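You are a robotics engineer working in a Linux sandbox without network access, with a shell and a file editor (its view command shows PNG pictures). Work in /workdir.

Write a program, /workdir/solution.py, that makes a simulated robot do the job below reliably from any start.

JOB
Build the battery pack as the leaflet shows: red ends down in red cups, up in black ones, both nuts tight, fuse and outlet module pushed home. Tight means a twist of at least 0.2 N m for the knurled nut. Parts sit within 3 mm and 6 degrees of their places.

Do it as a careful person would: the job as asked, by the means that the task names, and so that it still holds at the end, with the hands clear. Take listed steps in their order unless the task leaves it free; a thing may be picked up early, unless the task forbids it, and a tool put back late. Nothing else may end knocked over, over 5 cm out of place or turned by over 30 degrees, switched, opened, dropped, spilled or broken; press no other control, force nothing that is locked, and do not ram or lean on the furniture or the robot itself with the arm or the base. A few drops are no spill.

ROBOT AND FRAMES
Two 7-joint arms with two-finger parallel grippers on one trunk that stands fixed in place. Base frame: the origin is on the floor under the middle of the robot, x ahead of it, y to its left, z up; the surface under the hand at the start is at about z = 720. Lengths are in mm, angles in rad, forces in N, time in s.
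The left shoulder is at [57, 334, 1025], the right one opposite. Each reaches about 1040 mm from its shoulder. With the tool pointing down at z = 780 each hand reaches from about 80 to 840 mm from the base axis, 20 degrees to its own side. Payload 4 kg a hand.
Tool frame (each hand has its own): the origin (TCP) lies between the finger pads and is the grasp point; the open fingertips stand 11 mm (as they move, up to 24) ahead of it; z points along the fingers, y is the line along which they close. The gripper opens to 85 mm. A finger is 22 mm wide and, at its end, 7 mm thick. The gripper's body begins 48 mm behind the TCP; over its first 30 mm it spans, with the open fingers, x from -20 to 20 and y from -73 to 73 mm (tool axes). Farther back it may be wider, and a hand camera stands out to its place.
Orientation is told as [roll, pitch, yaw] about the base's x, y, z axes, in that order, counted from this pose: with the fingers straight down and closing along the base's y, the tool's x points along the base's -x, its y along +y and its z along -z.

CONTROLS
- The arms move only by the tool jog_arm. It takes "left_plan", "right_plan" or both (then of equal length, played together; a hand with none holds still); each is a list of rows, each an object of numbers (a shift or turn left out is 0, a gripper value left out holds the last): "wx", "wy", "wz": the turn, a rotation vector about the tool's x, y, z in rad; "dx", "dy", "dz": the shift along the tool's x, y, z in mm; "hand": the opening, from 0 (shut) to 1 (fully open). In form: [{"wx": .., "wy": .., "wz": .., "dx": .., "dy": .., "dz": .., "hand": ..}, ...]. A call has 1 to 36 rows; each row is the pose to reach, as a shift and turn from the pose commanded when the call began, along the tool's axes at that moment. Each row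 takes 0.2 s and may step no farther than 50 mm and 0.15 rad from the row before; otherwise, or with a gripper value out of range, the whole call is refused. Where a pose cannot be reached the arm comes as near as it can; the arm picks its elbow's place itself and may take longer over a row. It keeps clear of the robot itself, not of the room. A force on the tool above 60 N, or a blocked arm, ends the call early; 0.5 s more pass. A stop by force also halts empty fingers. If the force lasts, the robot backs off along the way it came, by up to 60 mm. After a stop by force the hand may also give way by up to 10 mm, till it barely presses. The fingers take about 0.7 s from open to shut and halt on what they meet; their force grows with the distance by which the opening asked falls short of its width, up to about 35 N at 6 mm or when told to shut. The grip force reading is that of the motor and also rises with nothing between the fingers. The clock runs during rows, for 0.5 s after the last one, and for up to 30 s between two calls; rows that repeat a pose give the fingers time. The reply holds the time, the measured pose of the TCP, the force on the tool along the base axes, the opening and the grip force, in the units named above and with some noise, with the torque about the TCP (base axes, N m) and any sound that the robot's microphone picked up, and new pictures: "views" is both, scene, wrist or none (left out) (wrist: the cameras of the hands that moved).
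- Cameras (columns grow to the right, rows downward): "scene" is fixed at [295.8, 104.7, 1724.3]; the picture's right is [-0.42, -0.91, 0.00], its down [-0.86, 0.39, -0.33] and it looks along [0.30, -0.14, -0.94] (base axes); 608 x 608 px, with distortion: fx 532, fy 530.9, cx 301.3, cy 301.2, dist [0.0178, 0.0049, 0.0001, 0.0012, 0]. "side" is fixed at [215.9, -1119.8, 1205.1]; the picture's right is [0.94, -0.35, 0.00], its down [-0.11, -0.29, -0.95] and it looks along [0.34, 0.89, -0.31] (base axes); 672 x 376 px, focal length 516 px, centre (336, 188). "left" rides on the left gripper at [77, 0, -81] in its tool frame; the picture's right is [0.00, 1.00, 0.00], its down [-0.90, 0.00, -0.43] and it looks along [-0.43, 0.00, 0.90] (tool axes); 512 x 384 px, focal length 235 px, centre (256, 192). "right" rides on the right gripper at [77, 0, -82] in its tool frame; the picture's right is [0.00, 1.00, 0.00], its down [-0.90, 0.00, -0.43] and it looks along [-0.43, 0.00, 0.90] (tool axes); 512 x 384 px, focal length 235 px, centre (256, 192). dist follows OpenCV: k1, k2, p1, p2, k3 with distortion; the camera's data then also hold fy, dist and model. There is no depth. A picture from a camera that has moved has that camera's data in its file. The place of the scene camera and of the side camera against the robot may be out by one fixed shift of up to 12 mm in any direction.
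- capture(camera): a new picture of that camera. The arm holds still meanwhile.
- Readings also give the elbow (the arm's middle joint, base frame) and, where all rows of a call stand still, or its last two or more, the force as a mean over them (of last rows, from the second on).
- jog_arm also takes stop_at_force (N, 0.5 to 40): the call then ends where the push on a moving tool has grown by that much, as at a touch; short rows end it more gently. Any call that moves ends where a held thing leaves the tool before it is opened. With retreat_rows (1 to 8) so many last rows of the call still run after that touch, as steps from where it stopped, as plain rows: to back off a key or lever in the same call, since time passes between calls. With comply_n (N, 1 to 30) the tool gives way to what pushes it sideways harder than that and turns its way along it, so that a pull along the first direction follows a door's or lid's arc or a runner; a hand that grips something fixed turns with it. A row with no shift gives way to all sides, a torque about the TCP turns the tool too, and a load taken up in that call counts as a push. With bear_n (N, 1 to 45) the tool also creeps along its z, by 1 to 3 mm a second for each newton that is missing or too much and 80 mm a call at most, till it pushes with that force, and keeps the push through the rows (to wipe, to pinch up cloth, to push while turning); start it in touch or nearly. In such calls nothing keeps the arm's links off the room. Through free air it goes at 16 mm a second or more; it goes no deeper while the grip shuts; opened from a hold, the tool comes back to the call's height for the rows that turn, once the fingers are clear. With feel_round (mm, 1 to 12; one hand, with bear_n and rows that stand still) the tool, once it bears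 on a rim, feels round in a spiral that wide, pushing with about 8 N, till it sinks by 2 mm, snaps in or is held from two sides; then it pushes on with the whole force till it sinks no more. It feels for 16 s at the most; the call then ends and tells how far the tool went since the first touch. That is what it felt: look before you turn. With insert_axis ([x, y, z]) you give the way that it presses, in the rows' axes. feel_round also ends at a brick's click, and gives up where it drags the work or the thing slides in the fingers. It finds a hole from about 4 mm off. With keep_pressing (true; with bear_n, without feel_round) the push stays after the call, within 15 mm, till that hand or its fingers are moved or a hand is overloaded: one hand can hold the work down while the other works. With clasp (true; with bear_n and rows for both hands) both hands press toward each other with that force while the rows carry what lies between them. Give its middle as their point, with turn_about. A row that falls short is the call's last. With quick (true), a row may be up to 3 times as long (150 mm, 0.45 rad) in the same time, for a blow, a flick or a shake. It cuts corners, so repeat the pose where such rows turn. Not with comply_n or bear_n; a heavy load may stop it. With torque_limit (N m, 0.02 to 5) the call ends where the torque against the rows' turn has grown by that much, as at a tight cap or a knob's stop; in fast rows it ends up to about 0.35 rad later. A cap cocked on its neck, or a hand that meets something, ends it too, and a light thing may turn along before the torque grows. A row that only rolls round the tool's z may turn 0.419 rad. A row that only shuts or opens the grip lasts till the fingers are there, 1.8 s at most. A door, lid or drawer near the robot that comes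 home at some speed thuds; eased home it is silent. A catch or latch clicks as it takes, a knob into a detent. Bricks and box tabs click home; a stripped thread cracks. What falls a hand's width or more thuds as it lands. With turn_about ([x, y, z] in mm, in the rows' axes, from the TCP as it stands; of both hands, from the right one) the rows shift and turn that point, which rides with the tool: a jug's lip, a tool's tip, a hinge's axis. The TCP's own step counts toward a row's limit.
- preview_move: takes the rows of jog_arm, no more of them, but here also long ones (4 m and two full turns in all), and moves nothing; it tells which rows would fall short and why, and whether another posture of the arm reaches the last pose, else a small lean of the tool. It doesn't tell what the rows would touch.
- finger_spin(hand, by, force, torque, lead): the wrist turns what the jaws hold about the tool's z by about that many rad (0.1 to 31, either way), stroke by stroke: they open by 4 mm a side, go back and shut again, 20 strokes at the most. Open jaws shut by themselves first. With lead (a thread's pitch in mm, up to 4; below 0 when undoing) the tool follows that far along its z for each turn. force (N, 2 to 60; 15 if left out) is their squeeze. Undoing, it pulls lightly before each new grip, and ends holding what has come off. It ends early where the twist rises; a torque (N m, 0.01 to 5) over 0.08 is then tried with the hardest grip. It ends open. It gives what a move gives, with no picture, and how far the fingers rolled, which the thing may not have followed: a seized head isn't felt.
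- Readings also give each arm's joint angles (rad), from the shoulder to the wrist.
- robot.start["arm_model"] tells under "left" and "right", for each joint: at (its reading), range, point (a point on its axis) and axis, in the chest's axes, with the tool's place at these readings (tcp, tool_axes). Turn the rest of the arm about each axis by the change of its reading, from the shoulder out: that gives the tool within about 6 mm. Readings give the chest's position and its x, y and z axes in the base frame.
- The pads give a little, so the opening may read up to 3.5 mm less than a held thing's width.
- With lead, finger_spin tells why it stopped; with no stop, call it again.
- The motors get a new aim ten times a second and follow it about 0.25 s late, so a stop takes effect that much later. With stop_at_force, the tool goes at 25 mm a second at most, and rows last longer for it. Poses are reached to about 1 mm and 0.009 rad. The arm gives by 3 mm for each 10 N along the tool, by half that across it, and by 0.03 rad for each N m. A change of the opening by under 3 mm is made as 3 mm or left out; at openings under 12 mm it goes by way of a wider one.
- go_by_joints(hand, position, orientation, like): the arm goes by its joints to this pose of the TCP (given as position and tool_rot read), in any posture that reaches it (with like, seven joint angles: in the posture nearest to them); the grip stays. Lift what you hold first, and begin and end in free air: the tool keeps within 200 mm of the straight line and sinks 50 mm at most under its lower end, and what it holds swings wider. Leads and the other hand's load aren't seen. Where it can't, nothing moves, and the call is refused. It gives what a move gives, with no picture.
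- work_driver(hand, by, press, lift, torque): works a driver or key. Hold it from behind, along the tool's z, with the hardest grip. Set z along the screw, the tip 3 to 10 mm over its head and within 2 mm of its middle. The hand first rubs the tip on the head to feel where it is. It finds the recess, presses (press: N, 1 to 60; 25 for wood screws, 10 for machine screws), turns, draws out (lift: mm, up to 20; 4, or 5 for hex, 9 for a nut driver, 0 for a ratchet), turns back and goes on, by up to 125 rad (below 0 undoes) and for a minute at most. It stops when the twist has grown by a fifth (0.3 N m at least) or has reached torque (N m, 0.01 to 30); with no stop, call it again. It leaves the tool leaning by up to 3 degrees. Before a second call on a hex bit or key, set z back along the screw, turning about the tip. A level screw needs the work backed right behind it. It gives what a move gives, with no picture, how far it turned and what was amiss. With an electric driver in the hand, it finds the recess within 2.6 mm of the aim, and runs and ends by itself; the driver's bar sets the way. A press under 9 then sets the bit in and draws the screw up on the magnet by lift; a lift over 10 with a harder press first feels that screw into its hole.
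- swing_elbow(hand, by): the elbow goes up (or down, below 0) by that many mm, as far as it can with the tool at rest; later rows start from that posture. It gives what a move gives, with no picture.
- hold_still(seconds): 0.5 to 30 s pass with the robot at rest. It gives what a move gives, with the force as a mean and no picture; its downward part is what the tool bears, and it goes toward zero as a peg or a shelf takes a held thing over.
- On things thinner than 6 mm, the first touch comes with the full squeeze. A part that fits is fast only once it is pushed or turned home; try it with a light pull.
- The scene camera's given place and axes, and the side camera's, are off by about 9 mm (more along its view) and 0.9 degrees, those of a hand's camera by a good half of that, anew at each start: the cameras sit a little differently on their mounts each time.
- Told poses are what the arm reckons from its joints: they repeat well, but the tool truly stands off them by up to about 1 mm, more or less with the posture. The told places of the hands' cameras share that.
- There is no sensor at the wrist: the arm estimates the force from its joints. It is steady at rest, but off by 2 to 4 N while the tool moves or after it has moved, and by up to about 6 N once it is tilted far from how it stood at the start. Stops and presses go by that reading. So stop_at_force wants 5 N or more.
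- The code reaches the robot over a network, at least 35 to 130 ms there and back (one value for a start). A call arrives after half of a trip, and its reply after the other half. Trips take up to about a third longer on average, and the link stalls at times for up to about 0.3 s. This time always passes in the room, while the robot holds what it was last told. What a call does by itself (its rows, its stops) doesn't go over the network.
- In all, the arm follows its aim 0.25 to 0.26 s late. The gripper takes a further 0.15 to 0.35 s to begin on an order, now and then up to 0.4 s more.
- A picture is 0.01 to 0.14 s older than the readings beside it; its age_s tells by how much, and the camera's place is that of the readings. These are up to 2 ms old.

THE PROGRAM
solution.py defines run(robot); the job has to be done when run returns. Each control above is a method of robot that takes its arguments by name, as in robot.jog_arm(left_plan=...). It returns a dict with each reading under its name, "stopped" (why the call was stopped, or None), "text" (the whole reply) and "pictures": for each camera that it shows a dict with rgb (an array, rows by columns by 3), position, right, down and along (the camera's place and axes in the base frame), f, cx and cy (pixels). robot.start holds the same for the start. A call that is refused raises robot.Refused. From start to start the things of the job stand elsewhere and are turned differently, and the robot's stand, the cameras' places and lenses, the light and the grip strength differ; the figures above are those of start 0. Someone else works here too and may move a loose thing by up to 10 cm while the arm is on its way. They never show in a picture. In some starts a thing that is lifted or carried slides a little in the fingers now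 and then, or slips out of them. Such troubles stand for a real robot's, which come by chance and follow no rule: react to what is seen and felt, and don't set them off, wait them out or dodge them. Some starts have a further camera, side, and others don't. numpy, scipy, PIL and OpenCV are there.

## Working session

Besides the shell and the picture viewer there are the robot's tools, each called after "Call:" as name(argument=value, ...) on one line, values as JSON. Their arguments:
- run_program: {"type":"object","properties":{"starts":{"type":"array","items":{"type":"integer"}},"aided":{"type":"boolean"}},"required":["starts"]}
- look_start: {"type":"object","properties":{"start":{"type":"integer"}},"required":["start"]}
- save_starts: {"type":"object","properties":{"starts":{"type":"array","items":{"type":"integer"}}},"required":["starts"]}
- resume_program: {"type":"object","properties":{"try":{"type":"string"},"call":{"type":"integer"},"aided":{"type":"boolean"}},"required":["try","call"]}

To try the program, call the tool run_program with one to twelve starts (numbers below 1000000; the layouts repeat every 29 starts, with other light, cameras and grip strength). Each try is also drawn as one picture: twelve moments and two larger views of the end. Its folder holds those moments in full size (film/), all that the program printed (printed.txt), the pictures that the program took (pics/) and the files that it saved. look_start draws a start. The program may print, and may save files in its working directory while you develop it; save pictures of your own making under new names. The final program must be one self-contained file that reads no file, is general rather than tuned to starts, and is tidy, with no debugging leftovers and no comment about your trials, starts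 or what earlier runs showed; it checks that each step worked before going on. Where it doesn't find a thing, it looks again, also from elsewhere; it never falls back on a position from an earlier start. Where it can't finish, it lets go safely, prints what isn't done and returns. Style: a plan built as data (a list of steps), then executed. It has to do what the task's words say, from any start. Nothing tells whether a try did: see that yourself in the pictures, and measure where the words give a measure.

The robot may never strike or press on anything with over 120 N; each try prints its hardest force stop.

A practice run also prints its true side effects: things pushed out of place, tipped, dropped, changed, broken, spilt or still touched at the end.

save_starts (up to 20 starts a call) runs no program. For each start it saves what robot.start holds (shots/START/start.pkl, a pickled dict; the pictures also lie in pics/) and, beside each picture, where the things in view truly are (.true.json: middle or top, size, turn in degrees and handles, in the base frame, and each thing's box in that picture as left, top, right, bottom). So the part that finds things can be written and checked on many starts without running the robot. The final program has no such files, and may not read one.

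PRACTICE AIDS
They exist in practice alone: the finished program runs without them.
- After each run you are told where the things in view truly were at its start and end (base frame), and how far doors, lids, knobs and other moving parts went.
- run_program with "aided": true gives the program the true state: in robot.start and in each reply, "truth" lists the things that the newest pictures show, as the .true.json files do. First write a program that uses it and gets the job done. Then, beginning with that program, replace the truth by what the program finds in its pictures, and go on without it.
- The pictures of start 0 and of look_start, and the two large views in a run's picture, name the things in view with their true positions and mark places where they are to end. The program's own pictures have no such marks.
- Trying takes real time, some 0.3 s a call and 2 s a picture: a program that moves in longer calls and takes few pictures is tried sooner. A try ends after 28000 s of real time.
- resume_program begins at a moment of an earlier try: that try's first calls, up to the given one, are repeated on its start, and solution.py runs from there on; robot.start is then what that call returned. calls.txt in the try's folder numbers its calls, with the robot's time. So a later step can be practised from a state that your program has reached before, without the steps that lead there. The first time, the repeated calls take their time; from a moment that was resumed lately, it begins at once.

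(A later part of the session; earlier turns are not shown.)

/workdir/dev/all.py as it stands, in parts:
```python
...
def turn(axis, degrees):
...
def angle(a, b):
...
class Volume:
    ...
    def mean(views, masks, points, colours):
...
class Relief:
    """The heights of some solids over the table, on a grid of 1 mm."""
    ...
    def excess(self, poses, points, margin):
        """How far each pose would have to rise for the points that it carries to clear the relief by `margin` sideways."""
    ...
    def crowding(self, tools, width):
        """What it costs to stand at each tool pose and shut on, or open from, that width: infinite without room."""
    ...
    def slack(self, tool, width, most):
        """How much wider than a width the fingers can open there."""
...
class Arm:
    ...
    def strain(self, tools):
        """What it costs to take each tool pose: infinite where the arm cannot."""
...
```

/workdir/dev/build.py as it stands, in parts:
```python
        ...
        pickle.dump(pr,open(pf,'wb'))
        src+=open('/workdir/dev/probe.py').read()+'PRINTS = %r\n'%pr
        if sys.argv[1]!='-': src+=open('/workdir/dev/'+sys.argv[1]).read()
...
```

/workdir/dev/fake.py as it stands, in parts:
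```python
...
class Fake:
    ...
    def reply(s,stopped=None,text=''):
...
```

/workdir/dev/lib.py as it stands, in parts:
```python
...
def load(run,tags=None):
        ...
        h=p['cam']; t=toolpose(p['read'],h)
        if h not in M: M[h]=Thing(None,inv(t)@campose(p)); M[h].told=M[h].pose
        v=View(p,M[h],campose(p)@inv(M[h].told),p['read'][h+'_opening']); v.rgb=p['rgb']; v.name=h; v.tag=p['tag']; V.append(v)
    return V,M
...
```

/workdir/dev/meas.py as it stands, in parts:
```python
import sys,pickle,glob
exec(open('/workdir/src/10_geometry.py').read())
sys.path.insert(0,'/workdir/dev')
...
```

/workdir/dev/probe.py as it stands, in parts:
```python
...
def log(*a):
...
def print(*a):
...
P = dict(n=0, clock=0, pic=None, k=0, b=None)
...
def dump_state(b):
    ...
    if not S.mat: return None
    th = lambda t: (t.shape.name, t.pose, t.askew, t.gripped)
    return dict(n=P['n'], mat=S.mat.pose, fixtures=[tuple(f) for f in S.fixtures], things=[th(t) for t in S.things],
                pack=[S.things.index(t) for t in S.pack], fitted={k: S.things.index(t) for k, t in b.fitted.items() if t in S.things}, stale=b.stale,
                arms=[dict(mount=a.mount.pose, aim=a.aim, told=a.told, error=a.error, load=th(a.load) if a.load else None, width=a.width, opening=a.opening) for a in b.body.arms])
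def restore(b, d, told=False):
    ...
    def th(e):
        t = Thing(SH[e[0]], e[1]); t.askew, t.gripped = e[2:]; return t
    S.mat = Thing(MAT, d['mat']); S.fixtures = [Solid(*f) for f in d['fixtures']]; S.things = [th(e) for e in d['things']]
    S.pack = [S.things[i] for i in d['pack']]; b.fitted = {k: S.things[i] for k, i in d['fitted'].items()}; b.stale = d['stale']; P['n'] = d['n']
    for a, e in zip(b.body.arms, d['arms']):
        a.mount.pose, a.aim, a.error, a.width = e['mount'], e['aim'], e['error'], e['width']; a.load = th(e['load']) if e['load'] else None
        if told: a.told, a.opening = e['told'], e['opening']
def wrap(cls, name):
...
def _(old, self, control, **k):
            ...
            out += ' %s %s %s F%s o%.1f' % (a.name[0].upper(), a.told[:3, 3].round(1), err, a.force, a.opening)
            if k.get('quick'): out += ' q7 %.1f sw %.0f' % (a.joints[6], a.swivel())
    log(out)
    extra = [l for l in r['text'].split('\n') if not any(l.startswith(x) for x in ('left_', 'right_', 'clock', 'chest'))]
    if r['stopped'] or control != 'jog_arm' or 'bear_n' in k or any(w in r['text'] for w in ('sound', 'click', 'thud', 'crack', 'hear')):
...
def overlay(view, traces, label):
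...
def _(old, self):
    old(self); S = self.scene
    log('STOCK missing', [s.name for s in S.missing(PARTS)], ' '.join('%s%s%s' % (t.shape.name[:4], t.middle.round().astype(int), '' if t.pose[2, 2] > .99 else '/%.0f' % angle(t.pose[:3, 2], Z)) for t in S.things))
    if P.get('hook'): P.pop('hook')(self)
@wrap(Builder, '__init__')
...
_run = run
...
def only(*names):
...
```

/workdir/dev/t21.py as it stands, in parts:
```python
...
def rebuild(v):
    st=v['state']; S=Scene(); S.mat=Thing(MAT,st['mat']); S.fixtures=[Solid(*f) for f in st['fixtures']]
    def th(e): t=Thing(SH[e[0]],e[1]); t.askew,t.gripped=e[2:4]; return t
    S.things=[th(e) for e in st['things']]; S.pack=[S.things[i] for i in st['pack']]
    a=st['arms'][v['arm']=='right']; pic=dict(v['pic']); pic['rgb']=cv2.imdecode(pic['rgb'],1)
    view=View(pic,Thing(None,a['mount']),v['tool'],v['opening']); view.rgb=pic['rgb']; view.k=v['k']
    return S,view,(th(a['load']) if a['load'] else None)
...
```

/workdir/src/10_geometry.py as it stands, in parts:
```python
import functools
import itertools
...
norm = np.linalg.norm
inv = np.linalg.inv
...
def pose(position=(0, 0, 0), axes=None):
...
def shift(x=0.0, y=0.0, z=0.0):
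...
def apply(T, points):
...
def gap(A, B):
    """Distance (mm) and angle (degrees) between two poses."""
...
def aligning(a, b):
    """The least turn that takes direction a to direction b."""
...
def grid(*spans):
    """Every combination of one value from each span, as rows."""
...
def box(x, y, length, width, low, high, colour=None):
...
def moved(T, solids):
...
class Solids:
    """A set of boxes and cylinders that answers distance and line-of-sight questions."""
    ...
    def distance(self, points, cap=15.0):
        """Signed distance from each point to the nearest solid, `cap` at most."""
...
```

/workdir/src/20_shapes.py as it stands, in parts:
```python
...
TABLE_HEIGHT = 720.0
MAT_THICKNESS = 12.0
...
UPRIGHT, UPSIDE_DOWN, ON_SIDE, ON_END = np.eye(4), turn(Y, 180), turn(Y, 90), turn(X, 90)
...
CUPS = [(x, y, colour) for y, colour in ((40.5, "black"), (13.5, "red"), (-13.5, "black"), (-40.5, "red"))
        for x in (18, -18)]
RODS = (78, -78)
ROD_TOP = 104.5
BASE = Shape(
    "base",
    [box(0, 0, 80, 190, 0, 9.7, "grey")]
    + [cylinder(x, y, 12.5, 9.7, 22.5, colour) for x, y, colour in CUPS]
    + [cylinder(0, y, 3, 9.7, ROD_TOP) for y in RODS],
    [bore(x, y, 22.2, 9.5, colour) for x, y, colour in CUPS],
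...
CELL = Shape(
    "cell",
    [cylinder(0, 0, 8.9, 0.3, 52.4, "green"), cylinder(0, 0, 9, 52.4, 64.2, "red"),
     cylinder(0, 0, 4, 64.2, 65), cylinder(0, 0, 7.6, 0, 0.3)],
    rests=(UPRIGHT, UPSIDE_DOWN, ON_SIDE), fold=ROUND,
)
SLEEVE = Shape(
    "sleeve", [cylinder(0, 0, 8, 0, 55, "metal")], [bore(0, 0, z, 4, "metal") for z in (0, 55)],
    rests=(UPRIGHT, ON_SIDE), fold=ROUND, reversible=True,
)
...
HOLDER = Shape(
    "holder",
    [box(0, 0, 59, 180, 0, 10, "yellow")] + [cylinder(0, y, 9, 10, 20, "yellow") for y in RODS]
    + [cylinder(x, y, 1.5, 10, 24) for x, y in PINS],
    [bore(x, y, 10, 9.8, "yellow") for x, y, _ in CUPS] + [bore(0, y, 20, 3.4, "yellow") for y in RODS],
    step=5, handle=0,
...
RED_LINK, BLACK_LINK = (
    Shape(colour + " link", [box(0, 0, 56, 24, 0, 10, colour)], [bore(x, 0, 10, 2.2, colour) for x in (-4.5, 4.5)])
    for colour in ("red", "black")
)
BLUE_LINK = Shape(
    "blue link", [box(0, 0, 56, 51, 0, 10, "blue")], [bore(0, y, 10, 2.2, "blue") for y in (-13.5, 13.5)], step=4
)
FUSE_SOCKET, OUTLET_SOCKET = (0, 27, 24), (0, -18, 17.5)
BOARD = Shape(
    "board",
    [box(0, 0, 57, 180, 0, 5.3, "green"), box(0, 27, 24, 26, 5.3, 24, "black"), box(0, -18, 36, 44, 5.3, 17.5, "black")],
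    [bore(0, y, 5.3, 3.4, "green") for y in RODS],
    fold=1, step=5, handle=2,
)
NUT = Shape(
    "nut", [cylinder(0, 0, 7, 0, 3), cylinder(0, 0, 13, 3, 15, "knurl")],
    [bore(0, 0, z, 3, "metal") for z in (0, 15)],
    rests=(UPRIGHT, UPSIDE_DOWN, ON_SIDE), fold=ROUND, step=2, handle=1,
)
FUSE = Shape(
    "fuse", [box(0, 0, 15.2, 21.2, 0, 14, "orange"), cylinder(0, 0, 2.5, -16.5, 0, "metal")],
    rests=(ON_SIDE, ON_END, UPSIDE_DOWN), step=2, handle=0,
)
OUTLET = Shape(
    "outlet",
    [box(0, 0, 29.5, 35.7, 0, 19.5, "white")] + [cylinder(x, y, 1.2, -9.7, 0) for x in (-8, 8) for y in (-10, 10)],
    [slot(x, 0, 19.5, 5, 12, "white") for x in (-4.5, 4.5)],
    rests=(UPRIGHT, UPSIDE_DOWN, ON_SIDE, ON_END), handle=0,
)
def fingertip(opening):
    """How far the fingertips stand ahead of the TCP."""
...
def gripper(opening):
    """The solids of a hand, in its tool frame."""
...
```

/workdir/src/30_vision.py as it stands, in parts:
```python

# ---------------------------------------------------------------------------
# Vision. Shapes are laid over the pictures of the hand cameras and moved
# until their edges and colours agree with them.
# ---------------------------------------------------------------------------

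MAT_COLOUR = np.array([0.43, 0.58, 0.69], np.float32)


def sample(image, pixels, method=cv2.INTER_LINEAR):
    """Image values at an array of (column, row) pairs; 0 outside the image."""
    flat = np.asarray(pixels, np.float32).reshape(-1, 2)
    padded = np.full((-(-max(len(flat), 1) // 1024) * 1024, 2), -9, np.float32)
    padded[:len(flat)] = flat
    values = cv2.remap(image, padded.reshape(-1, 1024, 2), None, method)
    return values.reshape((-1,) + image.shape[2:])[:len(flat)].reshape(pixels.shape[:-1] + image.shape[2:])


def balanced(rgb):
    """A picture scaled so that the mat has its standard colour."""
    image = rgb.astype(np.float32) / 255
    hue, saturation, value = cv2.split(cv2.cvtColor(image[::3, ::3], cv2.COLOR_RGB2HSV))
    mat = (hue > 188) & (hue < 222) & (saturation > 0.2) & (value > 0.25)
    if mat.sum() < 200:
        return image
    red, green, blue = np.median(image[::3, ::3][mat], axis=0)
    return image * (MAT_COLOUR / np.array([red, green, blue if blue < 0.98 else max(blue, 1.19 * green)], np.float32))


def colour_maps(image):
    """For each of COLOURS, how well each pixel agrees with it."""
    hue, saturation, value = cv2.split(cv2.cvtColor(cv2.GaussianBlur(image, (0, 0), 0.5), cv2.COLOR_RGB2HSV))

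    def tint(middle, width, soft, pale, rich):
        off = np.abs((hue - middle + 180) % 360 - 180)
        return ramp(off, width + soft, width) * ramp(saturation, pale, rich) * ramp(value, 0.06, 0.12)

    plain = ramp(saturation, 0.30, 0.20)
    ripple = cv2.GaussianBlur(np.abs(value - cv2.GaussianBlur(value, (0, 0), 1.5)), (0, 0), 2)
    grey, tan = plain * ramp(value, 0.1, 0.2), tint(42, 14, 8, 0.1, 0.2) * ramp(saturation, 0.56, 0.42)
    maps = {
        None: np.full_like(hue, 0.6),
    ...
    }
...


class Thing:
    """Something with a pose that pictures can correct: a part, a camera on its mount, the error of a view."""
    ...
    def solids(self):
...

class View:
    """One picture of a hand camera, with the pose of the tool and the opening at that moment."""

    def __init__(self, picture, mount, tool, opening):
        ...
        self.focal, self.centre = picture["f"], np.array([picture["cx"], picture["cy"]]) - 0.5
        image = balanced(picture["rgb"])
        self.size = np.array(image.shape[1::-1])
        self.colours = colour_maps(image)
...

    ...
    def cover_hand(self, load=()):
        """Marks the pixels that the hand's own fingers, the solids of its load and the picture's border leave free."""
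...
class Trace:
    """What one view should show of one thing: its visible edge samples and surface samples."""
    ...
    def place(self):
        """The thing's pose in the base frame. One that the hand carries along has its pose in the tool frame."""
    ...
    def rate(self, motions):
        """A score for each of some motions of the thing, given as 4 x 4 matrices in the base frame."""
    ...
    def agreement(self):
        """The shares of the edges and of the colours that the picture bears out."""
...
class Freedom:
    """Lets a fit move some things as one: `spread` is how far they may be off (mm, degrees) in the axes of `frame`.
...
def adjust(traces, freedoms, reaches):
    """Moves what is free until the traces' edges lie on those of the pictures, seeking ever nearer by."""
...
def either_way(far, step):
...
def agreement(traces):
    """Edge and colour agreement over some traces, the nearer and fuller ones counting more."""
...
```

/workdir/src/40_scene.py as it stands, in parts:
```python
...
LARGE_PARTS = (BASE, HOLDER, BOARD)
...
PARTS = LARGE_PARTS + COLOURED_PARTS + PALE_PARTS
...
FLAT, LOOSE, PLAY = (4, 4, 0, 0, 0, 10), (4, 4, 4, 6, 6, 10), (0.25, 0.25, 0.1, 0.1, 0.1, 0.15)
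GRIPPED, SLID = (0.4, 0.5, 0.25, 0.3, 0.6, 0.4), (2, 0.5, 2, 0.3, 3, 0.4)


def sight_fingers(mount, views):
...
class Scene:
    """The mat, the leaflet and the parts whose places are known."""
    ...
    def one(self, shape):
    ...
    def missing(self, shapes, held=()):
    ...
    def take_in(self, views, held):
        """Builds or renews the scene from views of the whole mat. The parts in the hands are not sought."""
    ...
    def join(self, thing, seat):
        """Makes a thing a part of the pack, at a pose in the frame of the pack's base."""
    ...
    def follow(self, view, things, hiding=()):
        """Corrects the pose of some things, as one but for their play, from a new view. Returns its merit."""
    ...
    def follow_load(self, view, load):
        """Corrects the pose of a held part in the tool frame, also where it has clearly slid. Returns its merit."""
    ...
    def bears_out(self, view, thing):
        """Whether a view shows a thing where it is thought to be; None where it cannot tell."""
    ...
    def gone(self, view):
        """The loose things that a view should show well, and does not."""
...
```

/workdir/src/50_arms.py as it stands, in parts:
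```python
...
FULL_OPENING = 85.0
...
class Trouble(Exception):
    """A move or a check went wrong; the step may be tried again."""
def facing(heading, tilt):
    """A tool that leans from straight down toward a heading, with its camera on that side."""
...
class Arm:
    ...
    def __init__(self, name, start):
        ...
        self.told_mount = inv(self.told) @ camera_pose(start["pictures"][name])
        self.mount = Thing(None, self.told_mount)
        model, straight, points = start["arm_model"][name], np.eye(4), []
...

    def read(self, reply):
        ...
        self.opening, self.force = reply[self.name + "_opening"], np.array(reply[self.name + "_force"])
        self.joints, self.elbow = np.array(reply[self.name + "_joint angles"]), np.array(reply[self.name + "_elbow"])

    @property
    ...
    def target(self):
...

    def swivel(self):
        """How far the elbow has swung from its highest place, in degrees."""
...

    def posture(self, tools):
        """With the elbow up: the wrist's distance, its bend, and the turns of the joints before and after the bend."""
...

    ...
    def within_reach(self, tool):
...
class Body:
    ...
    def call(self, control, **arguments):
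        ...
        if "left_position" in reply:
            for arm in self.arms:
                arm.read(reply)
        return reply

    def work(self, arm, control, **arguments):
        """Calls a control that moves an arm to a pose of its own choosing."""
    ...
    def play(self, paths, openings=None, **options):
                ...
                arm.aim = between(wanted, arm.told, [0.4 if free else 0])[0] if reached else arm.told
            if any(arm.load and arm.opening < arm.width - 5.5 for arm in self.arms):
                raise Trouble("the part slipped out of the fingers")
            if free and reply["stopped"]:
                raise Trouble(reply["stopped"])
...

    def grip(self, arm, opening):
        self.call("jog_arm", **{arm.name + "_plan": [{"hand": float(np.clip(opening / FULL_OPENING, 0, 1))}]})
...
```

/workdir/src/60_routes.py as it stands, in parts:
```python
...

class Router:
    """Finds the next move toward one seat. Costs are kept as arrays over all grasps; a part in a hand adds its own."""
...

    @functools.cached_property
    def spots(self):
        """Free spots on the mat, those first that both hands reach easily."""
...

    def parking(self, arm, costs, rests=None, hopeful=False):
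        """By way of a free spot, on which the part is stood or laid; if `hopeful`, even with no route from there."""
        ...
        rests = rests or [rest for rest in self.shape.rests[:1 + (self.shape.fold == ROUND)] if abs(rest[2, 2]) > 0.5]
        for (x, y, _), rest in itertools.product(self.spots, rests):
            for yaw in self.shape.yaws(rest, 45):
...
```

```bash
cd /workdir; python - <<'E'
def sub(f,a,b):
    s=open(f).read(); assert s.count(a)==1,(f,a,s.count(a)); open(f,'w').write(s.replace(a,b))
def cut(f,a,b,new):
    s=open(f).read(); i=s.index(a); j=s.index(b,i) if b else len(s); open(f,'w').write(s[:i]+new+s[j:])
f='src/30_vision.py'
cut(f,'def balanced','def colour_maps','''def colour_gain(rgb, usual):
    """The factors that give the mat its standard colour in a picture; the usual ones where it shows too little of it."""
    image = rgb[::3, ::3].astype(np.float32) / 255
    hue, saturation, value = cv2.split(cv2.cvtColor(image, cv2.COLOR_RGB2HSV))
    mat = (hue > 188) & (hue < 222) & (saturation > 0.2) & (value > 0.25)
    if mat.mean() < 0.06:
        return usual
    red, green, blue = np.median(image[mat], axis=0)
    return MAT_COLOUR / np.array([red, green, blue if blue < 0.98 else max(blue, 1.19 * green)], np.float32)


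''')
sub(f,'''class View:
''','''class Mount(Thing):
    """A hand camera: its pose in the tool frame, and the factors that balance its colours."""

    def __init__(self, place):
        super().__init__(None, place)
        self.gain = np.ones(3, np.float32)


class View:
''')
sub(f,'''        image = balanced(picture["rgb"])
''','''        mount.gain = colour_gain(picture["rgb"], mount.gain)
        image = picture["rgb"].astype(np.float32) / 255 * mount.gain
''')
f='src/50_arms.py'
sub(f,'self.mount = Thing(None, self.told_mount)','self.mount = Mount(self.told_mount)')
sub(f,'''            if any(arm.load and arm.opening < arm.width - 5.5 for arm in self.arms):
                raise Trouble("the part slipped out of the fingers")
''','''            for arm in self.arms:
                if arm.load and arm.opening < arm.width - 5.5:
                    arm.load = None
                    raise Trouble("the part slipped out of the fingers")
''')
cut(f,'    def swivel','    def posture','')
sub(f,'''        self.joints, self.elbow = np.array(reply[self.name + "_joint angles"]), np.array(reply[self.name + "_elbow"])
''','''        self.joints = np.array(reply[self.name + "_joint angles"])
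''')
sub(f,'''    def grip(self, arm, opening):''','''    def rise(self, arm, *heights):
        self.play({arm: [arm.within_reach(shift(z=height) @ arm.target) for height in heights]})

    def grip(self, arm, opening):''')
f='src/60_routes.py'
cut(f,'    @functools.cached_property\n    def spots','    def parking','')
sub(f,'itertools.product(self.spots, rests)','itertools.product(free_spots(self.body, self.scene, self.shape), rests)')
sub(f,'class Router:','''def free_spots(body, scene, shape):
    """Two spots on the mat that have room for a part, and that both hands reach easily."""
    points = apply(scene.mat.pose, grid(either_way(140, 20), either_way(360, 20), [MAT_THICKNESS + 5]))
    room = Solids(scene.solids()[1:]).distance(points, 150) - norm((shape.high - shape.low)[:2]) / 2
    farthest = np.max([norm(points - arm.shoulder, axis=1) for arm in body.arms], 0)
    scores, spots = 3 * np.minimum(room, 55) - np.maximum(farthest, 690) - 1000 * (room < 12), []
    for _ in range(2):
        spots.append(points[scores.argmax()])
        scores[norm(points - spots[-1], axis=1) < 70] = -np.inf
    return spots


class Router:''')
open('src/70_work.py','w').write('''

# ---------------------------------------------------------------------------
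# The work: looking, fetching, passing, seating, and checking each of them.
# ---------------------------------------------------------------------------

# Stations of a hand camera: x and distance from the middle of the point that it looks at, heading and tilt.
# The second sweep is made only where the first one leaves something unfound.
SWEEPS = (
    ((620, 330, 180, 0), (660, 110, 225, -5), (740, 110, -25, 25), (760, 340, 0, 25), (570, 250, 0, 20), (690, 190, -90, 0)),
    ((700, 480, -90, 0), (620, 80, -90, 0), (850, 140, -20, 35), (830, 420, 15, 35), (590, 470, 30, 15), (560, 100, -30, 10)),
)
STATION_ORDER = ((0, 1), (1, 0), (2, 3), (3, 2), (4, 5), (5, 4))
UNSEEN_TABLE = [box(680, 0, 420, 1400, TABLE_HEIGHT, 850), box(980, 0, 160, 1400, TABLE_HEIGHT, 1020)]
TOUCH = 7.0
SEEN = 0.25
SEATED = 3.5
MOST_TROUBLES = 6


class Builder:
    """Carries out the steps of the plan."""

    def __init__(self, robot):
        self.body, self.scene = Body(robot), Scene()
        self.fitted, self.done, self.stale = {}, set(), True

    def relief(self, *but):
        return Relief(self.scene.solids(*but) or UNSEEN_TABLE)

    def seat(self, step):
        return self.scene.one(step.host).pose @ step.offset

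    # -- Looking --

    def sweep(self, stations):
        """Views of the whole mat from both hands."""
        middle, views = self.scene.mat.middle[1] if self.scene.mat else -50, []
        for pair in STATION_ORDER:
            goals = {}
            for arm, station in zip(self.body.arms, pair):
                x, y, heading, tilt = stations[station]
                point = np.array([x, middle + arm.side * y, TABLE_HEIGHT + MAT_THICKNESS])
                goals[arm] = arm.looking_at(point, 330, facing(arm.side * heading, tilt)), FULL_OPENING
            self.body.travel(goals, self.relief())
            for arm in self.body.arms:
                views.append(self.body.look(arm))
                views[-1].cover_hand(arm.load.solids if arm.load else ())
        return views

    def take_stock(self):
        views, held = [], [arm.load for arm in self.body.arms if arm.load]
        for stations in SWEEPS:
            views += self.sweep(stations)
            self.scene.take_in(views, held)
            if not self.scene.missing(PARTS, held):
                break
        if not self.scene.pack:
            raise Trouble("the base was not found")
        self.stale = False

    def glance(self, arm, things):
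        """One picture, which sets right the poses of the hand, its load and some things."""
        view, hiding = self.body.look(arm), []
        view.error.pose = np.eye(4) if things else arm.error
        if arm.load:
            if self.scene.follow_load(view, arm.load) < SEEN:
                self.shed(arm)
                raise Trouble("the part lay badly in the fingers, and was put down")
            hiding = moved(view.hand, arm.load.solids)
        if things:
            if self.scene.follow(view, things, hiding) < SEEN:
                self.stale = True
                raise Trouble(f"the {things[0].shape.name} is not where it was")
            arm.error = view.error.pose
        return view

    # -- Handling --

    def take_hold(self, arm, thing, place, width):
        """Shuts a hand on a part that is at a place."""
        self.body.grip(arm, 0)
        if not width - 5 < arm.opening < width + 2.5:
            self.body.grip(arm, max(width, arm.opening) + 8)
            raise Trouble(f"the fingers did not shut on the {thing.shape.name}")
        thing.pose = thing.gripped = squared(thing.shape, inv(arm.tool) @ place, width)
        arm.load, arm.width = thing, width

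    def let_go(self, arm, place):
        """Opens a hand as far as there is room, leaves its part at a place, and rises."""
        thing, arm.load = arm.load, None
        self.body.grip(arm, arm.width + self.relief().slack(arm.tool, arm.width, 14))
        thing.pose, thing.askew = place, False
        self.scene.things.append(thing)
        self.body.rise(arm, 6, 20, 42)
        return thing

    def sink(self, arm, level, force=TOUCH):
        """Goes straight down, slowly at both ends, till the hand is 4 mm under a level or touches. Returns its height over it."""
        depths, whole = [0.0], arm.target[2, 3] - level + 4
        while depths[-1] < whole:
            depths.append(min(depths[-1] + (5 if 6 < depths[-1] < whole - 20 else 2), whole))
        self.body.play({arm: [shift(z=-depth) @ arm.target for depth in depths[1:] or depths]}, stop_at_force=force)
        return arm.tool[2, 3] - level

    def shed(self, arm):
        """Puts down a load on a free spot by touch, however it lies in the fingers."""
        shape, attitude = arm.load.shape, aligning(arm.target[:3, 2], -Z) @ pose(axes=arm.target[:3, :3])
        lowest = pose(free_spots(self.body, self.scene, shape)[0] + fingertip(arm.opening) * Z) @ attitude
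        self.body.travel({arm: (arm.within_reach(shift(z=2 * shape.radius) @ lowest), None)}, self.relief())
        self.sink(arm, lowest[2, 3])
        arm.load, self.stale = None, True
        self.body.grip(arm, min(arm.opening + 14, FULL_OPENING))

    def fetch(self, move, step):
        arm, thing, relief = move.arm, move.thing, self.relief(move.thing)
        grasp = inv(thing.pose) @ move.tool
        opening = min(move.width + relief.slack(move.tool, move.width, 20), FULL_OPENING)
        rise = self.relief().excess(move.tool[None], arm.bulk(opening), 12)[0] + 18
        self.body.travel({arm: (shift(z=rise) @ move.tool, opening)}, self.relief())
        view = self.glance(arm, [thing])
        if not self.troubles and next(self.scene.gone(view), None):
            raise Trouble("something has been moved")
        tool = thing.pose @ grasp
        path = [arm.within_reach(shift(z=z) @ tool) for z in np.r_[np.arange(rise - 6, 6, -8), 3, 0]]
        if self.body.play({arm: path}, stop_at_force=10)["stopped"] and arm.tool[2, 3] > tool[2, 3] + 2:
            raise Trouble(f"the fingers met something on the way to the {thing.shape.name}")
        self.take_hold(arm, thing, thing.pose, move.width)
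        self.scene.things.remove(thing)

    def hand_over(self, move, step):
        giver, taker, planned = move.arm, self.body.other(move.arm), move.arm.load.pose
        opening, taker.error = min(move.width + 16, FULL_OPENING), np.eye(4)
        self.body.travel({giver: (move.tool, None), taker: (move.tool @ move.taking @ shift(z=-STANDOFF), opening)}, self.relief())
        self.glance(giver, [])
        if max(gap(planned, giver.load.pose)) > 3:
            return
        offered, views = Thing(step.shape, giver.tool @ giver.load.pose), [self.body.look(taker)]
        goal = offered.pose @ inv(planned) @ move.taking
        self.body.glide(taker, goal @ shift(z=-24))
        if self.body.glide(taker, goal, 8, stop_at_force=10)["stopped"]:
            self.body.glide(taker, goal @ shift(z=-STANDOFF))
            raise Trouble("the hands did not meet well")
        views.append(self.body.look(taker))
        fingers = Solids(moved(giver.tool, gripper(giver.opening)))
        adjust([Trace(view, offered, fingers) for view in views], [Freedom([offered], pose(offered.middle), OFFERED)], [3, 2, 1.5])
        self.take_hold(taker, giver.load, offered.pose, move.width)
        giver.load = None
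        self.body.grip(giver, min(giver.width + 12, FULL_OPENING))
        self.body.glide(giver, giver.target @ shift(z=-STANDOFF))

    def park(self, move, step):
        arm, planned = move.arm, move.arm.load.pose
        self.body.travel({arm: (shift(z=16) @ move.tool, None)}, self.relief())
        self.glance(arm, [])
        if max(gap(planned, arm.load.pose)) > 3:
            return
        tool = move.tool @ planned @ inv(arm.load.pose)
        self.body.glide(arm, shift(z=6) @ tool)
        if self.sink(arm, tool[2, 3]) > SEATED:
            self.stale = True
            raise Trouble("something is in the way on the mat")
        self.glance(arm, [self.let_go(arm, move.tool @ planned)])

    def deliver(self, move, step):
        arm, planned = move.arm, move.arm.load.pose
        twin = inv(self.seat(step)) @ move.tool @ planned

        def over(height):
            return shift(z=height) @ self.seat(step) @ twin @ inv(arm.load.pose)

        low = step.entry + 3
        high = max(self.relief().excess(move.tool[None], arm.bulk(arm.opening), 16)[0] + 14, low + 8)
        covering = step.shape in LARGE_PARTS
        self.body.travel({arm: (shift(-70 * covering) @ over(high), None)}, self.relief())
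        self.glance(arm, self.scene.pack)
        if max(gap(planned, arm.load.pose)) > 3:
            return
        path = stretch(arm.target, over(high), 25) + stretch(over(high), over(low + 3), 20) + [over(low)]
        self.body.play({arm: [arm.within_reach(tool) for tool in path]})
        for tries_left in range(3, -1, -1):
            self.glance(arm, [] if covering else self.scene.pack)
            arm.aim = arm.told
            if self.miss(arm, over(0)) < 0.3 or not tries_left:
                break
            self.body.play({arm: [over(low + z) for z in (3, 1.5, 0)]})
        step.insert(self, arm, step, over(0)[2, 3])
        thing = self.let_go(arm, self.seat(step))
        self.adopt(thing, step)
        if self.scene.bears_out(self.glance(arm, self.scene.pack), thing) is False:
            self.disown(step)
            raise Trouble(f"the {step.shape.name} is not seen in its place")

    @staticmethod
    def miss(arm, tool):
        """How far, sideways, the underside of the load is from where it would be at a tool pose."""
        hull = apply(arm.load.pose, arm.load.shape.hull)
        now, then = apply(arm.tool, hull), apply(tool, hull)
        return norm((now - then)[then[:, 2] < then[:, 2].min() + 1, :2], axis=1).max()

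    def adopt(self, thing, step):
        self.scene.join(thing, self.scene.one(step.host).seat @ step.offset)
        self.fitted[step.name] = thing

    def disown(self, step):
        self.scene.pack.remove(self.fitted.pop(step.name))

    # -- Ways to bring a part home; `level` is the height of the hand when the part is there --

    def feel_for_hole(self, arm, level, enough):
        """Lowers a part till it is no more than `enough` over its seat, feeling round where it meets a rim."""
        height = self.sink(arm, level)
        if height > enough:
            self.body.play({arm: [arm.target]}, bear_n=8, feel_round=3, insert_axis=(-arm.tool[2, :3]).tolist())
            height = arm.tool[2, 3] - level
            if height > enough:
                height = self.sink(arm, level)
        if height > enough:
            raise Trouble(f"the {arm.load.shape.name} does not go down")

    def slide_home(self, arm, step, level):
        self.feel_for_hole(arm, level, SEATED)

    def plug_in(self, arm, step, level):
        self.feel_for_hole(arm, level, step.entry - 2.5)
        self.sink(arm, level - 6, 30)

    def start_thread(self, arm, step, level):
        pass

    # -- One step --

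    def advance(self, step):
        """Makes the next move toward the end of a step."""
        if self.stale:
            self.take_stock()
        if step.name in self.fitted:
            if step.secure:
                step.secure(self, step)
            self.done.add(step.name)
            return
        things = [thing for thing in self.scene.loose if thing.shape is step.shape]
        for thing in things:
            if any(np.less(gap(thing.pose, twin), (2.5, 9)).all() for twin in self.seat(step) @ step.shape.twins):
                return self.adopt(thing, step)
        if not things and not any(arm.load for arm in self.body.arms):
            raise Trouble(f"no {step.shape.name} was found")
        move = Router(self.body, self.scene, step, self.seat(step)).next_move(things)
        if move is NO_MOVE:
            for arm in self.body.arms:
                if arm.load:
                    self.shed(arm)
            raise Trouble(f"no way was found to fit the {step.shape.name}")
        {"fetch": self.fetch, "pass": self.hand_over, "park": self.park, "seat": self.deliver}[move.kind](move, step)

    def recover(self):
        """After trouble: the hands rise, and unless the part is still held all is looked over anew."""
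        for arm in self.body.arms:
            with contextlib.suppress(Trouble):
                if arm.tool[2, 3] < 930:
                    self.body.rise(arm, 8, 25, 50)
        self.stale = self.stale or not any(arm.load for arm in self.body.arms)

    def carry_out(self, step):
        """Returns whether the step got done."""
        self.troubles = 0
        for _ in range(30):
            try:
                self.advance(step)
            except Trouble as trouble:
                print(f"{step.name}: {trouble}")
                self.troubles += 1
                self.recover()
            if step.name in self.done or self.troubles == MOST_TROUBLES:
                break
        return step.name in self.done

    def stand_clear(self):
        """Puts down what is still held, and takes the hands away from the work."""
        for arm in self.body.arms:
            with contextlib.suppress(Trouble):
                if arm.load:
                    self.shed(arm)
        with contextlib.suppress(Trouble):
            self.body.travel({arm: (arm.rest, None) for arm in self.body.arms}, self.relief())
''')
sub('src/70_work.py','self.fitted, self.done, self.stale = {}, set(), True','self.fitted, self.done, self.stale, self.troubles = {}, set(), True, 0')
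sub('src/40_scene.py','''(2, 0.5, 2, 0.3, 3, 0.4)
''','''(2, 0.5, 2, 0.3, 3, 0.4)
OFFERED = (1.5, 1.5, 1.5, 0.4, 0.4, 0.4)
''')
sub('src/10_geometry.py','import functools','import contextlib\nimport functools')
open('src/90_plan.py','w').write('''

# ---------------------------------------------------------------------------
# The plan, in the leaflet's order. A step has its part, the thing and the pose
# in which that has its seat, the way down from first touch to seat, how it is
# put in, how it is made fast afterwards, and how far the hand may lean.
# ---------------------------------------------------------------------------

Step = namedtuple("Step", "name shape host offset entry insert secure most_lean", defaults=(Builder.slide_home, None, 90))

PLAN = [
    *(Step(f"cell {i + 1}, red end up", CELL, BASE, shift(x, y, 9.7), 12.8)
      for i, (x, y, colour) in enumerate(CUPS) if colour == "black"),
    *(Step(f"cell {i + 1}, red end down", CELL, BASE, shift(x, y, 74.7) @ UPSIDE_DOWN, 12.8)
      for i, (x, y, colour) in enumerate(CUPS) if colour == "red"),
    *(Step(f"sleeve {i + 1}", SLEEVE, BASE, shift(0, y, 9.7), ROD_TOP - 9.7) for i, y in enumerate(RODS)),
    Step("holder", HOLDER, BASE, shift(0, 0, 64.7), ROD_TOP - 64.7),
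    Step("red link", RED_LINK, HOLDER, shift(0, 40.5, 10), 14),
    Step("black link", BLACK_LINK, HOLDER, shift(0, -40.5, 10), 14),
    Step("blue link", BLUE_LINK, HOLDER, shift(0, 0, 10), 14),
    Step("board", BOARD, BASE, shift(0, 0, 84.7), ROD_TOP - 84.7),
    *(Step(f"nut {i + 1}", NUT, BASE, shift(0, y, 90), ROD_TOP - 90, Builder.start_thread, None, 7)
      for i, y in enumerate(RODS)),
    Step("fuse", FUSE, BOARD, pose(FUSE_SOCKET), 16.5, Builder.plug_in),
    Step("outlet module", OUTLET, BOARD, pose(OUTLET_SOCKET), 9.7, Builder.plug_in),
]


def run(robot):
    builder = Builder(robot)
    for index, step in enumerate(PLAN):
        if not builder.carry_out(step):
            print("Not done:", "; ".join(step.name for step in PLAN[index:]))
            break
    builder.stand_clear()
''')
# probe
f='dev/probe.py'
sub(f,"th = lambda t: (t.shape.name, t.pose, t.askew, t.gripped)","th = lambda t: (t.shape.name, t.pose, t.askew, t.gripped, t.seat)")
sub(f,"stale=b.stale,","stale=b.stale, done=set(b.done),")
sub(f,"t.askew, t.gripped = e[2:]","t.askew, t.gripped, t.seat = e[2:]")
sub(f,"b.stale = d['stale'];","b.stale = d['stale']; b.done = set(d['done']);")
sub(f,"mount=a.mount.pose,","mount=a.mount.pose, gain=a.mount.gain,")
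sub(f,"a.mount.pose, a.aim,","a.mount.gain = e['gain']; a.mount.pose, a.aim,")
sub(f,"' q7 %.1f sw %.0f' % (a.joints[6], a.swivel())","' q7 %.1f' % a.joints[6]")
cut(f,"    extra = [l for l","    return r\n@wrap(Body, 'look')","""    extra = {x: r[x] for x in r if not x.startswith(('left', 'right', 'chest', 'stopped')) and x not in ('text', 'clock', 'pictures')}
    if extra or (r['stopped'] and 'as was asked' not in r['stopped']) or 'reach' in r['text']:
        log('      >', (r['stopped'] or '').split(';')[0][:150], extra, 'REACH' if 'reach' in r['text'] else '')
    elif r['stopped']: log('      > touch')
""")
sub(f,"log('STOCK missing', [s.name for s in S.missing(PARTS)],","log('STOCK missing', [s.name for s in S.missing(PARTS, [a.load for a in self.body.arms if a.load])],")
sub(f,"for t in S.things))\n    if P.get('hook')","for t in S.loose))\n    if P.get('hook')")
open(f,'a').write('''@wrap(Builder, 'sink')
def _(old, self, arm, level, *a):
    p = arm.tool; h = old(self, arm, level, *a); log('   sink h %.1f drift %s' % (h, (arm.tool - p)[:2, 3].round(1))); return h
@wrap(Scene, 'bears_out')
def _(old, self, view, thing):
    r = old(self, view, thing)
    if r is False or thing in self.pack:
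        t = Trace(view, thing, Solids(self.solids(thing))); log('   v%d bears %s %s share %.2f' % (view.k, thing.shape.name, r, t.share), t.agreement() if len(t.rows) else '', thing.middle.round())
    return r
@wrap(Builder, 'take_hold')
def _(old, self, arm, thing, place, width):
    if arm is not None and self.body.other(arm).load: log('   offered moved', (place[:3, 3] - (self.body.other(arm).tool @ thing.pose)[:3, 3]).round(2))
    return old(self, arm, thing, place, width)
''')
E
sed -i 's/M\[h\]=Thing(None,inv(t)@campose(p))/M[h]=Mount(inv(t)@campose(p))/; s/v=View(p,M\[h\],campose(p)@inv(M\[h\].told),/v=View(p,M[h],t,/' dev/lib.py; sed -i "s/Thing(None,a\['mount'\])/Mount(a['mount'])/; s/t.askew,t.gripped=e\[2:4\]/t.askew,t.gripped,t.seat=(e[2:]+(None,))[:3]/" dev/t21.py; cat dev/fake.py
```

```text
"""python fake.py layout [event ...]: runs solution.py against a kinematic stand-in."""
import sys,os,pickle,time
os.makedirs('/tmp/fake%s'%sys.argv[1],exist_ok=True); os.chdir('/tmp/fake%s'%sys.argv[1]); os.system('rm -f *')
exec(compile(open('/workdir/solution.py').read(),'/workdir/solution.py','exec'))
SHP={s.name:s for s in PARTS}
RGB={None:(.6,.6,.62),'mat':(.43,.58,.69),'wood':(.62,.48,.36),'blue':(.15,.25,.75),'red':(.8,.15,.13),'green':(.2,.5,.25),'yellow':(.85,.72,.2),'orange':(.9,.4,.1),'white':(.9,.9,.9),'grey':(.7,.7,.7),'metal':(.72,.72,.74),'knurl':(.6,.6,.6),'black':(.12,.12,.13)}
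def render(frame,solids,spots):
    u,v=np.meshgrid(np.arange(512)-255.5,np.arange(384)-191.5); D=np.dstack([u/235,v/235,0*u+1])@frame[:3,:3].T; o=frame[:3,3]
    depth=np.where(D[...,2]<0,(720-o[2])/np.minimum(D[...,2],-1e-6),1e5); img=np.zeros((384,512,3))+RGB['wood']
    for s in solids:
        L=apply(inv(frame),solid_hull(s._replace(round=False),1000))
        if (L[:,2]<1).all(): continue
        if (L[:,2]<1).any(): lo,hi=(0,0),(512,384)
        else: px=L[:,:2]/L[:,2:]*235+[256,192]; lo=np.clip(px.min(0)-1,0,[512,384]).astype(int); hi=np.clip(px.max(0)+2,0,[512,384]).astype(int)
        sl=slice(lo[1],hi[1]),slice(lo[0],hi[0]); d=D[sl]@s.frame[:3,:3]
        if not d.size: continue
        d[np.abs(d)<1e-9]=1e-9; p=apply(inv(s.frame),o); a,b=(-s.half-p)/d,(s.half-p)/d; en=np.minimum(a,b); ax=en.argmax(2); t0,t1=en.max(2),np.maximum(a,b).min(2)
        n=-np.sign(d)*np.eye(3)[ax]
        if s.round:
            q=(d[...,:2]**2).sum(2); m=-(d[...,:2]@p[:2])/q; sp=m*m-(p[:2]@p[:2]-s.half[0]**2)/q; sp=np.sign(sp)*np.sqrt(np.abs(sp))
            side=m-sp>t0; t0=np.maximum(t0,m-sp); t1=np.minimum(t1,m+sp); n=np.where(side[...,None],(p+d*t0[...,None])*[1,1,0]/s.half[0],n)
        hit=(t0<t1)&(t0>0)&(t0<depth[sl]); depth[sl][hit]=t0[hit]; img[sl][hit]=np.outer(0.72+0.28*(n[hit]@s.frame[:3,:3].T@unit([.3,.2,1])),RGB[s.colour])
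    W=o+D*depth[...,None]
    for c,r in spots:
        m=(np.abs(W[...,0]-c[0])<r)&(np.abs(W[...,1]-c[1])<r); m[m]=norm(W[m]-c,axis=1)<r; img[m]*=0.45
    return (np.clip(cv2.GaussianBlur(img,(0,0),0.6)+np.random.randn(384,512,3)*0.008,0,1)*255).astype(np.uint8)
class Fake:
    class Refused(Exception): pass
    def __init__(s,layout,events):
        s.start=pickle.load(open(f'/workdir/shots/{layout}/start.pkl','rb')); s.A={n:Arm(n,s.start) for n in('left','right')}; s.t=0; s.events=events; s.picks=0; s.n=0
        for a in s.A.values(): a.loadp=None; a.true=a.told_mount@twist([2,-1,2,.003,-.004,.002])
        m,fx,th=pickle.load(open(f'/workdir/dev/S{layout}.pkl','rb')); s.mat=m; s.things=[Thing(SHP[n],p) for n,p,_ in th]
        f=fx[len(MAT.solids)].frame; s.fixed=moved(m,MAT.solids)+moved(f@shift(-10,0,-6),LEAFLET.solids); s.steps=list(PLAN)
    def one(s,shape): return next(t for t in s.things if t.shape is shape)
    def reply(s,stopped=None,text=''):
        r=dict(clock=s.t,stopped=stopped,text=text)
        for n,a in s.A.items():
            q=np.array(a.joint_angles(a.told)); out=unit(a.spans(a.told))
            r.update({n+'_position':a.told[:3,3].tolist(),n+'_tool_rot':Rotation.from_matrix((a.told@DOWN)[:3,:3]).as_euler('xyz').tolist(),n+'_opening':a.opening,n+'_force':[0,0,0],n+'_mean force':[0,0,0],n+'_finger_force':0,n+'_joint angles':q,n+'_elbow':a.shoulder+out*300+Z*200})
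        return r
    def capture(s,camera):
        a=s.A[camera]; so=s.fixed+[x for t in s.things for x in t.solids]
        for b in s.A.values(): so+=moved(b.told,[x._replace(colour='black') for x in gripper(b.opening)[:9 if b is a else 14]])
        spots=[(apply(t.pose,rows[:,:3].mean(0)),norm(rows[0,:3]-rows[:,:3].mean(0))) for t in s.things+[Thing(MAT,s.mat)] for rows,_ in t.shape.edges[sum(len(solid_edges(x)) for x in t.shape.solids):]]
        F=a.told@a.told_mount; return dict(stopped=None,text='',pictures={camera:dict(rgb=render(a.told@a.true,so,spots),position=F[:3,3],right=F[:3,0],down=F[:3,1],along=F[:3,2],f=235.,cx=256.,cy=192.)})
    def preview_move(s,**k): return dict(text='every row is in reach',stopped=None)
    def support(s,t):
        z=apply(t.pose,t.shape.hull)[:,2].min(); on=(np.abs(apply(inv(s.mat),t.middle)[:2])<[170,400]).all(); drop=z-720-12*on
        for st in s.steps:
            if st.shape is t.shape and st.host is not t.shape:
                d=t.middle-apply(s.one(st.host).pose@st.offset,t.shape.middle)
                if norm(d[:2])<4 and d[2]>-6: return d[2]-(st.entry if norm(d[:2])>1.2 and d[2]>st.entry-1 or st.shape is NUT and d[2]>st.entry-1 else 0)
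        return drop
    def set_hand(s,a,w):
        if a.load and w>a.width: t,a.load=a.load,None; t.pose=t.pose if any(b.load is t for b in s.A.values()) else shift(z=-s.support(t))@t.pose
        if not a.load and w<a.opening:
            for t in s.things:
                L=apply(inv(a.told)@t.pose,t.shape.hull); m=(np.abs(L[:,0])<11)&(np.abs(L[:,1])<a.opening/2+.5)&(L[:,2]<fingertip(np.ptp(L[:,1]) if np.ptp(L[:,1])<80 else 40))&(L[:,2]>-20)
                if m.sum()>3 and np.ptp(L[m,1])>max(w,4) and t.shape is not BASE:
                    a.loadp=squared(t.shape,inv(a.told)@t.pose,20); L=apply(a.loadp,t.shape.hull); a.load=t; a.width=np.ptp(L[m,1]); s.picks+=1; a.since=0
        a.opening=a.width-1.5 if a.load else max(w,0.5)
    def jog_arm(s,stop_at_force=None,bear_n=None,**k):
        stopped=None; s.t+=.55; s.n+=1
        for n,a in s.A.items():
            rows=k.get(n+'_plan'); 
            if not rows: continue
            assert len(rows)<=36; A=a.aim; prev=np.zeros(6); s.t+=.2*len(rows)/len([x for x in k if x.endswith('plan')])
            for row in rows:
                v=np.array([row.get(x,0) for x in('dx','dy','dz','wx','wy','wz')],float); f=3 if k.get('quick') else 1
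                if norm((v-prev)[:3])>50*f or norm((v-prev)[3:])>.15*f: raise s.Refused('row too long %s'%(v-prev))
                prev=v; a.aim=a.told=A@twist(v)
                if norm(a.spans(a.told))>736: builtins.print('FAKE: out of reach',norm(a.spans(a.told)))
                if a.load:
                    a.load.pose=a.told@a.loadp; d=s.support(a.load); a.since+=1
                    if stop_at_force and d<0: a.aim=a.told=shift(z=-d)@a.told; a.load.pose=a.told@a.loadp; stopped='touch'; break
                    if a.since==6 and 'slide%d'%s.picks in s.events: a.loadp=about([0,0,15],turn(Y,6))@shift(1,0,4)@a.loadp; builtins.print('FAKE: slide')
                    if a.since==6 and 'drop%d'%s.picks in s.events:
                        t=a.load; a.load=None; a.opening=.5; t.pose=t.shape.resting(t.shape.rests[-1],640,s.mat[1,3]-70,33,732); stopped='left the tool'; builtins.print('FAKE: drop'); break
                if 'hand' in row: s.set_hand(a,row['hand']*85)
            if bear_n and a.load: d=s.support(a.load); a.aim=a.told=shift(z=-d)@a.told; a.load.pose=a.told@a.loadp
        for e in s.events:
            if e.startswith('move') and int(e.split(':')[1])==s.n: t=s.one(SHP[e.split(':')[2]]); t.pose=shift(*eval(e.split(':')[3]))@t.pose; builtins.print('FAKE: moved')
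        return s.reply(stopped)
    def finger_spin(s,hand,by,force=15,torque=None,lead=0):
        a=s.A[hand]; s.set_hand(a,0); t=a.load; left=t.pose[2,3]-s.one(BASE).pose[2,3]-90; d=min(by/6.283*1.0,left)
        t.pose=shift(z=-d)@t.pose; a.load=None; a.opening=34; a.aim=a.told=a.told@shift(z=by/6.283*lead if d<left else d); s.t+=30
        r=s.reply('the twist reached the torque' if d==left else None); return r
    def swing_elbow(s,**k): return s.reply()
    def hold_still(s,**k): return s.reply()
import builtins
F=Fake(int(sys.argv[1]),sys.argv[2:]); t0=time.time(); run(F)
builtins.print('real %.0f'%(time.time()-t0),[ (st.name,round(min(norm(t.middle-apply(F.one(st.host).pose@st.offset,t.shape.middle)) for t in F.things if t.shape is st.shape),1)) for st in PLAN])
```

```bash
cd /workdir; python - <<'E'
def sub(f,a,b):
    s=open(f).read(); assert s.count(a)==1,(f,a,s.count(a)); open(f,'w').write(s.replace(a,b))
sub('src/70_work.py','''    # -- One step --
''','''    # -- Ways to make a part fast once it is in --

    def hover(self, thing, spot, opening):
        """Brings the hand that reaches it best, pointing down, over a spot on a part of the pack. Returns the arm."""
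        options = []
        for arm, heading in itertools.product(self.body.arms, range(0, 360, 30)):
            tool = arm.within_reach(pose(apply(thing.pose, spot) + (fingertip(opening) + 14) * Z) @ facing(heading, 0))
            cost = arm.strain(shift(z=-1) @ tool) + angle(tool[:3, 2], -Z) / 2 + gap(arm.tool, tool)[0] / 1000
            options.append((cost + self.relief().crowding(shift(z=-12)[None] @ tool, opening)[0], arm, tool))
        _, arm, tool = min(options, key=lambda option: option[0])
        self.body.travel({arm: (tool, opening)}, self.relief())
        return arm

    def press_home(self, step):
        thing, top = self.fitted[step.name], step.shape.high[2] * Z
        arm = self.hover(thing, top, 0)
        self.glance(arm, self.scene.pack)
        tool = pose(apply(thing.pose, top) - apply(arm.target, fingertip(0) * Z)) @ arm.target
        self.body.glide(arm, shift(z=10) @ tool)
        self.sink(arm, tool[2, 3])
        self.sink(arm, tool[2, 3] - 10, 35)
        self.body.rise(arm, 3, 6)
        self.sink(arm, tool[2, 3])
        self.body.rise(arm, 6, 20, 42)

    # -- One step --
''')
sub('src/90_plan.py','16.5, Builder.plug_in)','16.5, Builder.plug_in, Builder.press_home)')
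sub('src/90_plan.py','9.7, Builder.plug_in)','9.7, Builder.plug_in, Builder.press_home)')
E
cat > dev/x2.py <<'E'
def nut_z(b, arm):
    v = b.body.look(arm); v.error.pose = arm.error; t = Thing(NUT, b.scene.one(BASE).pose @ shift(0, P['y'], 97)); tr = Trace(v, t, None)
    zs = np.arange(-9, 10, .25); sc = tr.rate(np.array([shift(z=z) for z in zs])); t.pose = shift(z=zs[sc.argmax()]) @ t.pose
    log('   v%d nut over seat %.2f' % (v.k, 7 + zs[sc.argmax()]), sc.max()); overlay(v, [Trace(v, t, None)], 'nut')
def experiment(s, robot):
    def screw(self, arm, step, level):
        P['y'] = step.offset[1, 3]; self.sink(arm, level)
        if s == 3:
            self.body.play({arm: [arm.target] * 2}, bear_n=5)
            self.body.play({arm: [arm.target @ turn(Z, 20 * i) for i in range(1, 9)]}, bear_n=5)
        for by in (6, 9):
            self.body.work(arm, "finger_spin", by=by, force=15, torque=0.35, lead=1.0); nut_z(self, arm)
    if s in (3, 4): only('sleeve', 'holder', 'red', 'bl', 'board', 'nut 2' if s == 4 else 'nut 1', 'fuse', 'outlet')
    else: only('cell', 'sleeve', 'holder', 'red', 'bl', 'board', 'fuse', 'outlet')
    PLAN[:] = [st._replace(insert=screw) if st.shape is NUT else st for st in PLAN]
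    _run(robot)
E
python dev/build.py x2.py; (python dev/fake.py 0 drop3 slide5 move:60:sleeve:\(40,50\) > /tmp/a.txt 2>&1 & python dev/fake.py 4 drop2 slide4 > /tmp/b.txt 2>&1; wait); cat /tmp/a.txt /tmp/b.txt; grep -h "SLID\|STOCK" /tmp/fake0/log.txt /tmp/fake4/log.txt | cut -c1-150
```

```text
FAKE: drop
cell 5, red end up: the part slipped out of the fingers
FAKE: slide
FAKE: moved
sleeve 1: the sleeve is not where it was
END t389 calls 418
real 97 [('cell 1, red end up', np.float64(0.2)), ('cell 2, red end up', np.float64(0.1)), ('cell 5, red end up', np.float64(0.2)), ('cell 6, red end up', np.float64(0.1)), ('cell 3, red end down', np.float64(0.1)), ('cell 4, red end down', np.float64(0.0)), ('cell 7, red end down', np.float64(0.1)), ('cell 8, red end down', np.float64(0.0)), ('sleeve 1', np.float64(0.3)), ('sleeve 2', np.float64(0.1)), ('holder', np.float64(0.2)), ('red link', np.float64(109.8)), ('black link', np.float64(109.5)), ('blue link', np.float64(0.1)), ('board', np.float64(0.1)), ('fuse', np.float64(0.5)), ('outlet module', np.float64(0.1))]
FAKE: drop
sleeve 2: the part slipped out of the fingers
FAKE: slide
END t280 calls 237
real 67 [('sleeve 1', np.float64(0.3)), ('sleeve 2', np.float64(0.1)), ('holder', np.float64(0.3)), ('red link', np.float64(0.0)), ('black link', np.float64(0.1)), ('blue link', np.float64(0.0)), ('board', np.float64(0.4)), ('nut 2', np.float64(12.1)), ('fuse', np.float64(0.7)), ('outlet module', np.float64(0.1))]
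STOCK missing [] hold[549  91 752] boar[ 669 -299  752] blue[ 749 -327  737] red [ 769 -200  737] fuse[ 812 -252  740]/90 cell[638 277 765] cell[624 1
STOCK missing [] hold[549  91 752] boar[ 669 -299  752] blue[ 749 -327  737] red [ 769 -200  737] fuse[ 812 -252  740]/90 cell[624 120 765] cell[799  
   v39 load cell merit 0.87 off [ 1.73 -0.04  3.63 -0.    5.96 -0.  ] SLID
STOCK missing [] hold[549  90 752] boar[ 669 -299  752] blue[ 749 -327  737] red [ 769 -200  737] fuse[ 812 -252  740]/90 blac[ 602 -222  737] nut[549
STOCK missing [] hold[549  40 752] boar[ 670 -351  752] blue[ 770 -321  737] red [ 736 -228  737] blac[ 770 -391  737] fuse[ 514 -174  740]/90 cell[80
STOCK missing [] hold[549  39 752] boar[ 670 -351  752] blue[ 770 -321  737] red [ 736 -228  737] blac[ 770 -391  737] fuse[ 514 -174  740]/90 cell[80
   v34 load sleeve merit 0.97 off [ 1.92  0.03  3.43 -0.01  5.92 -0.01] SLID
```

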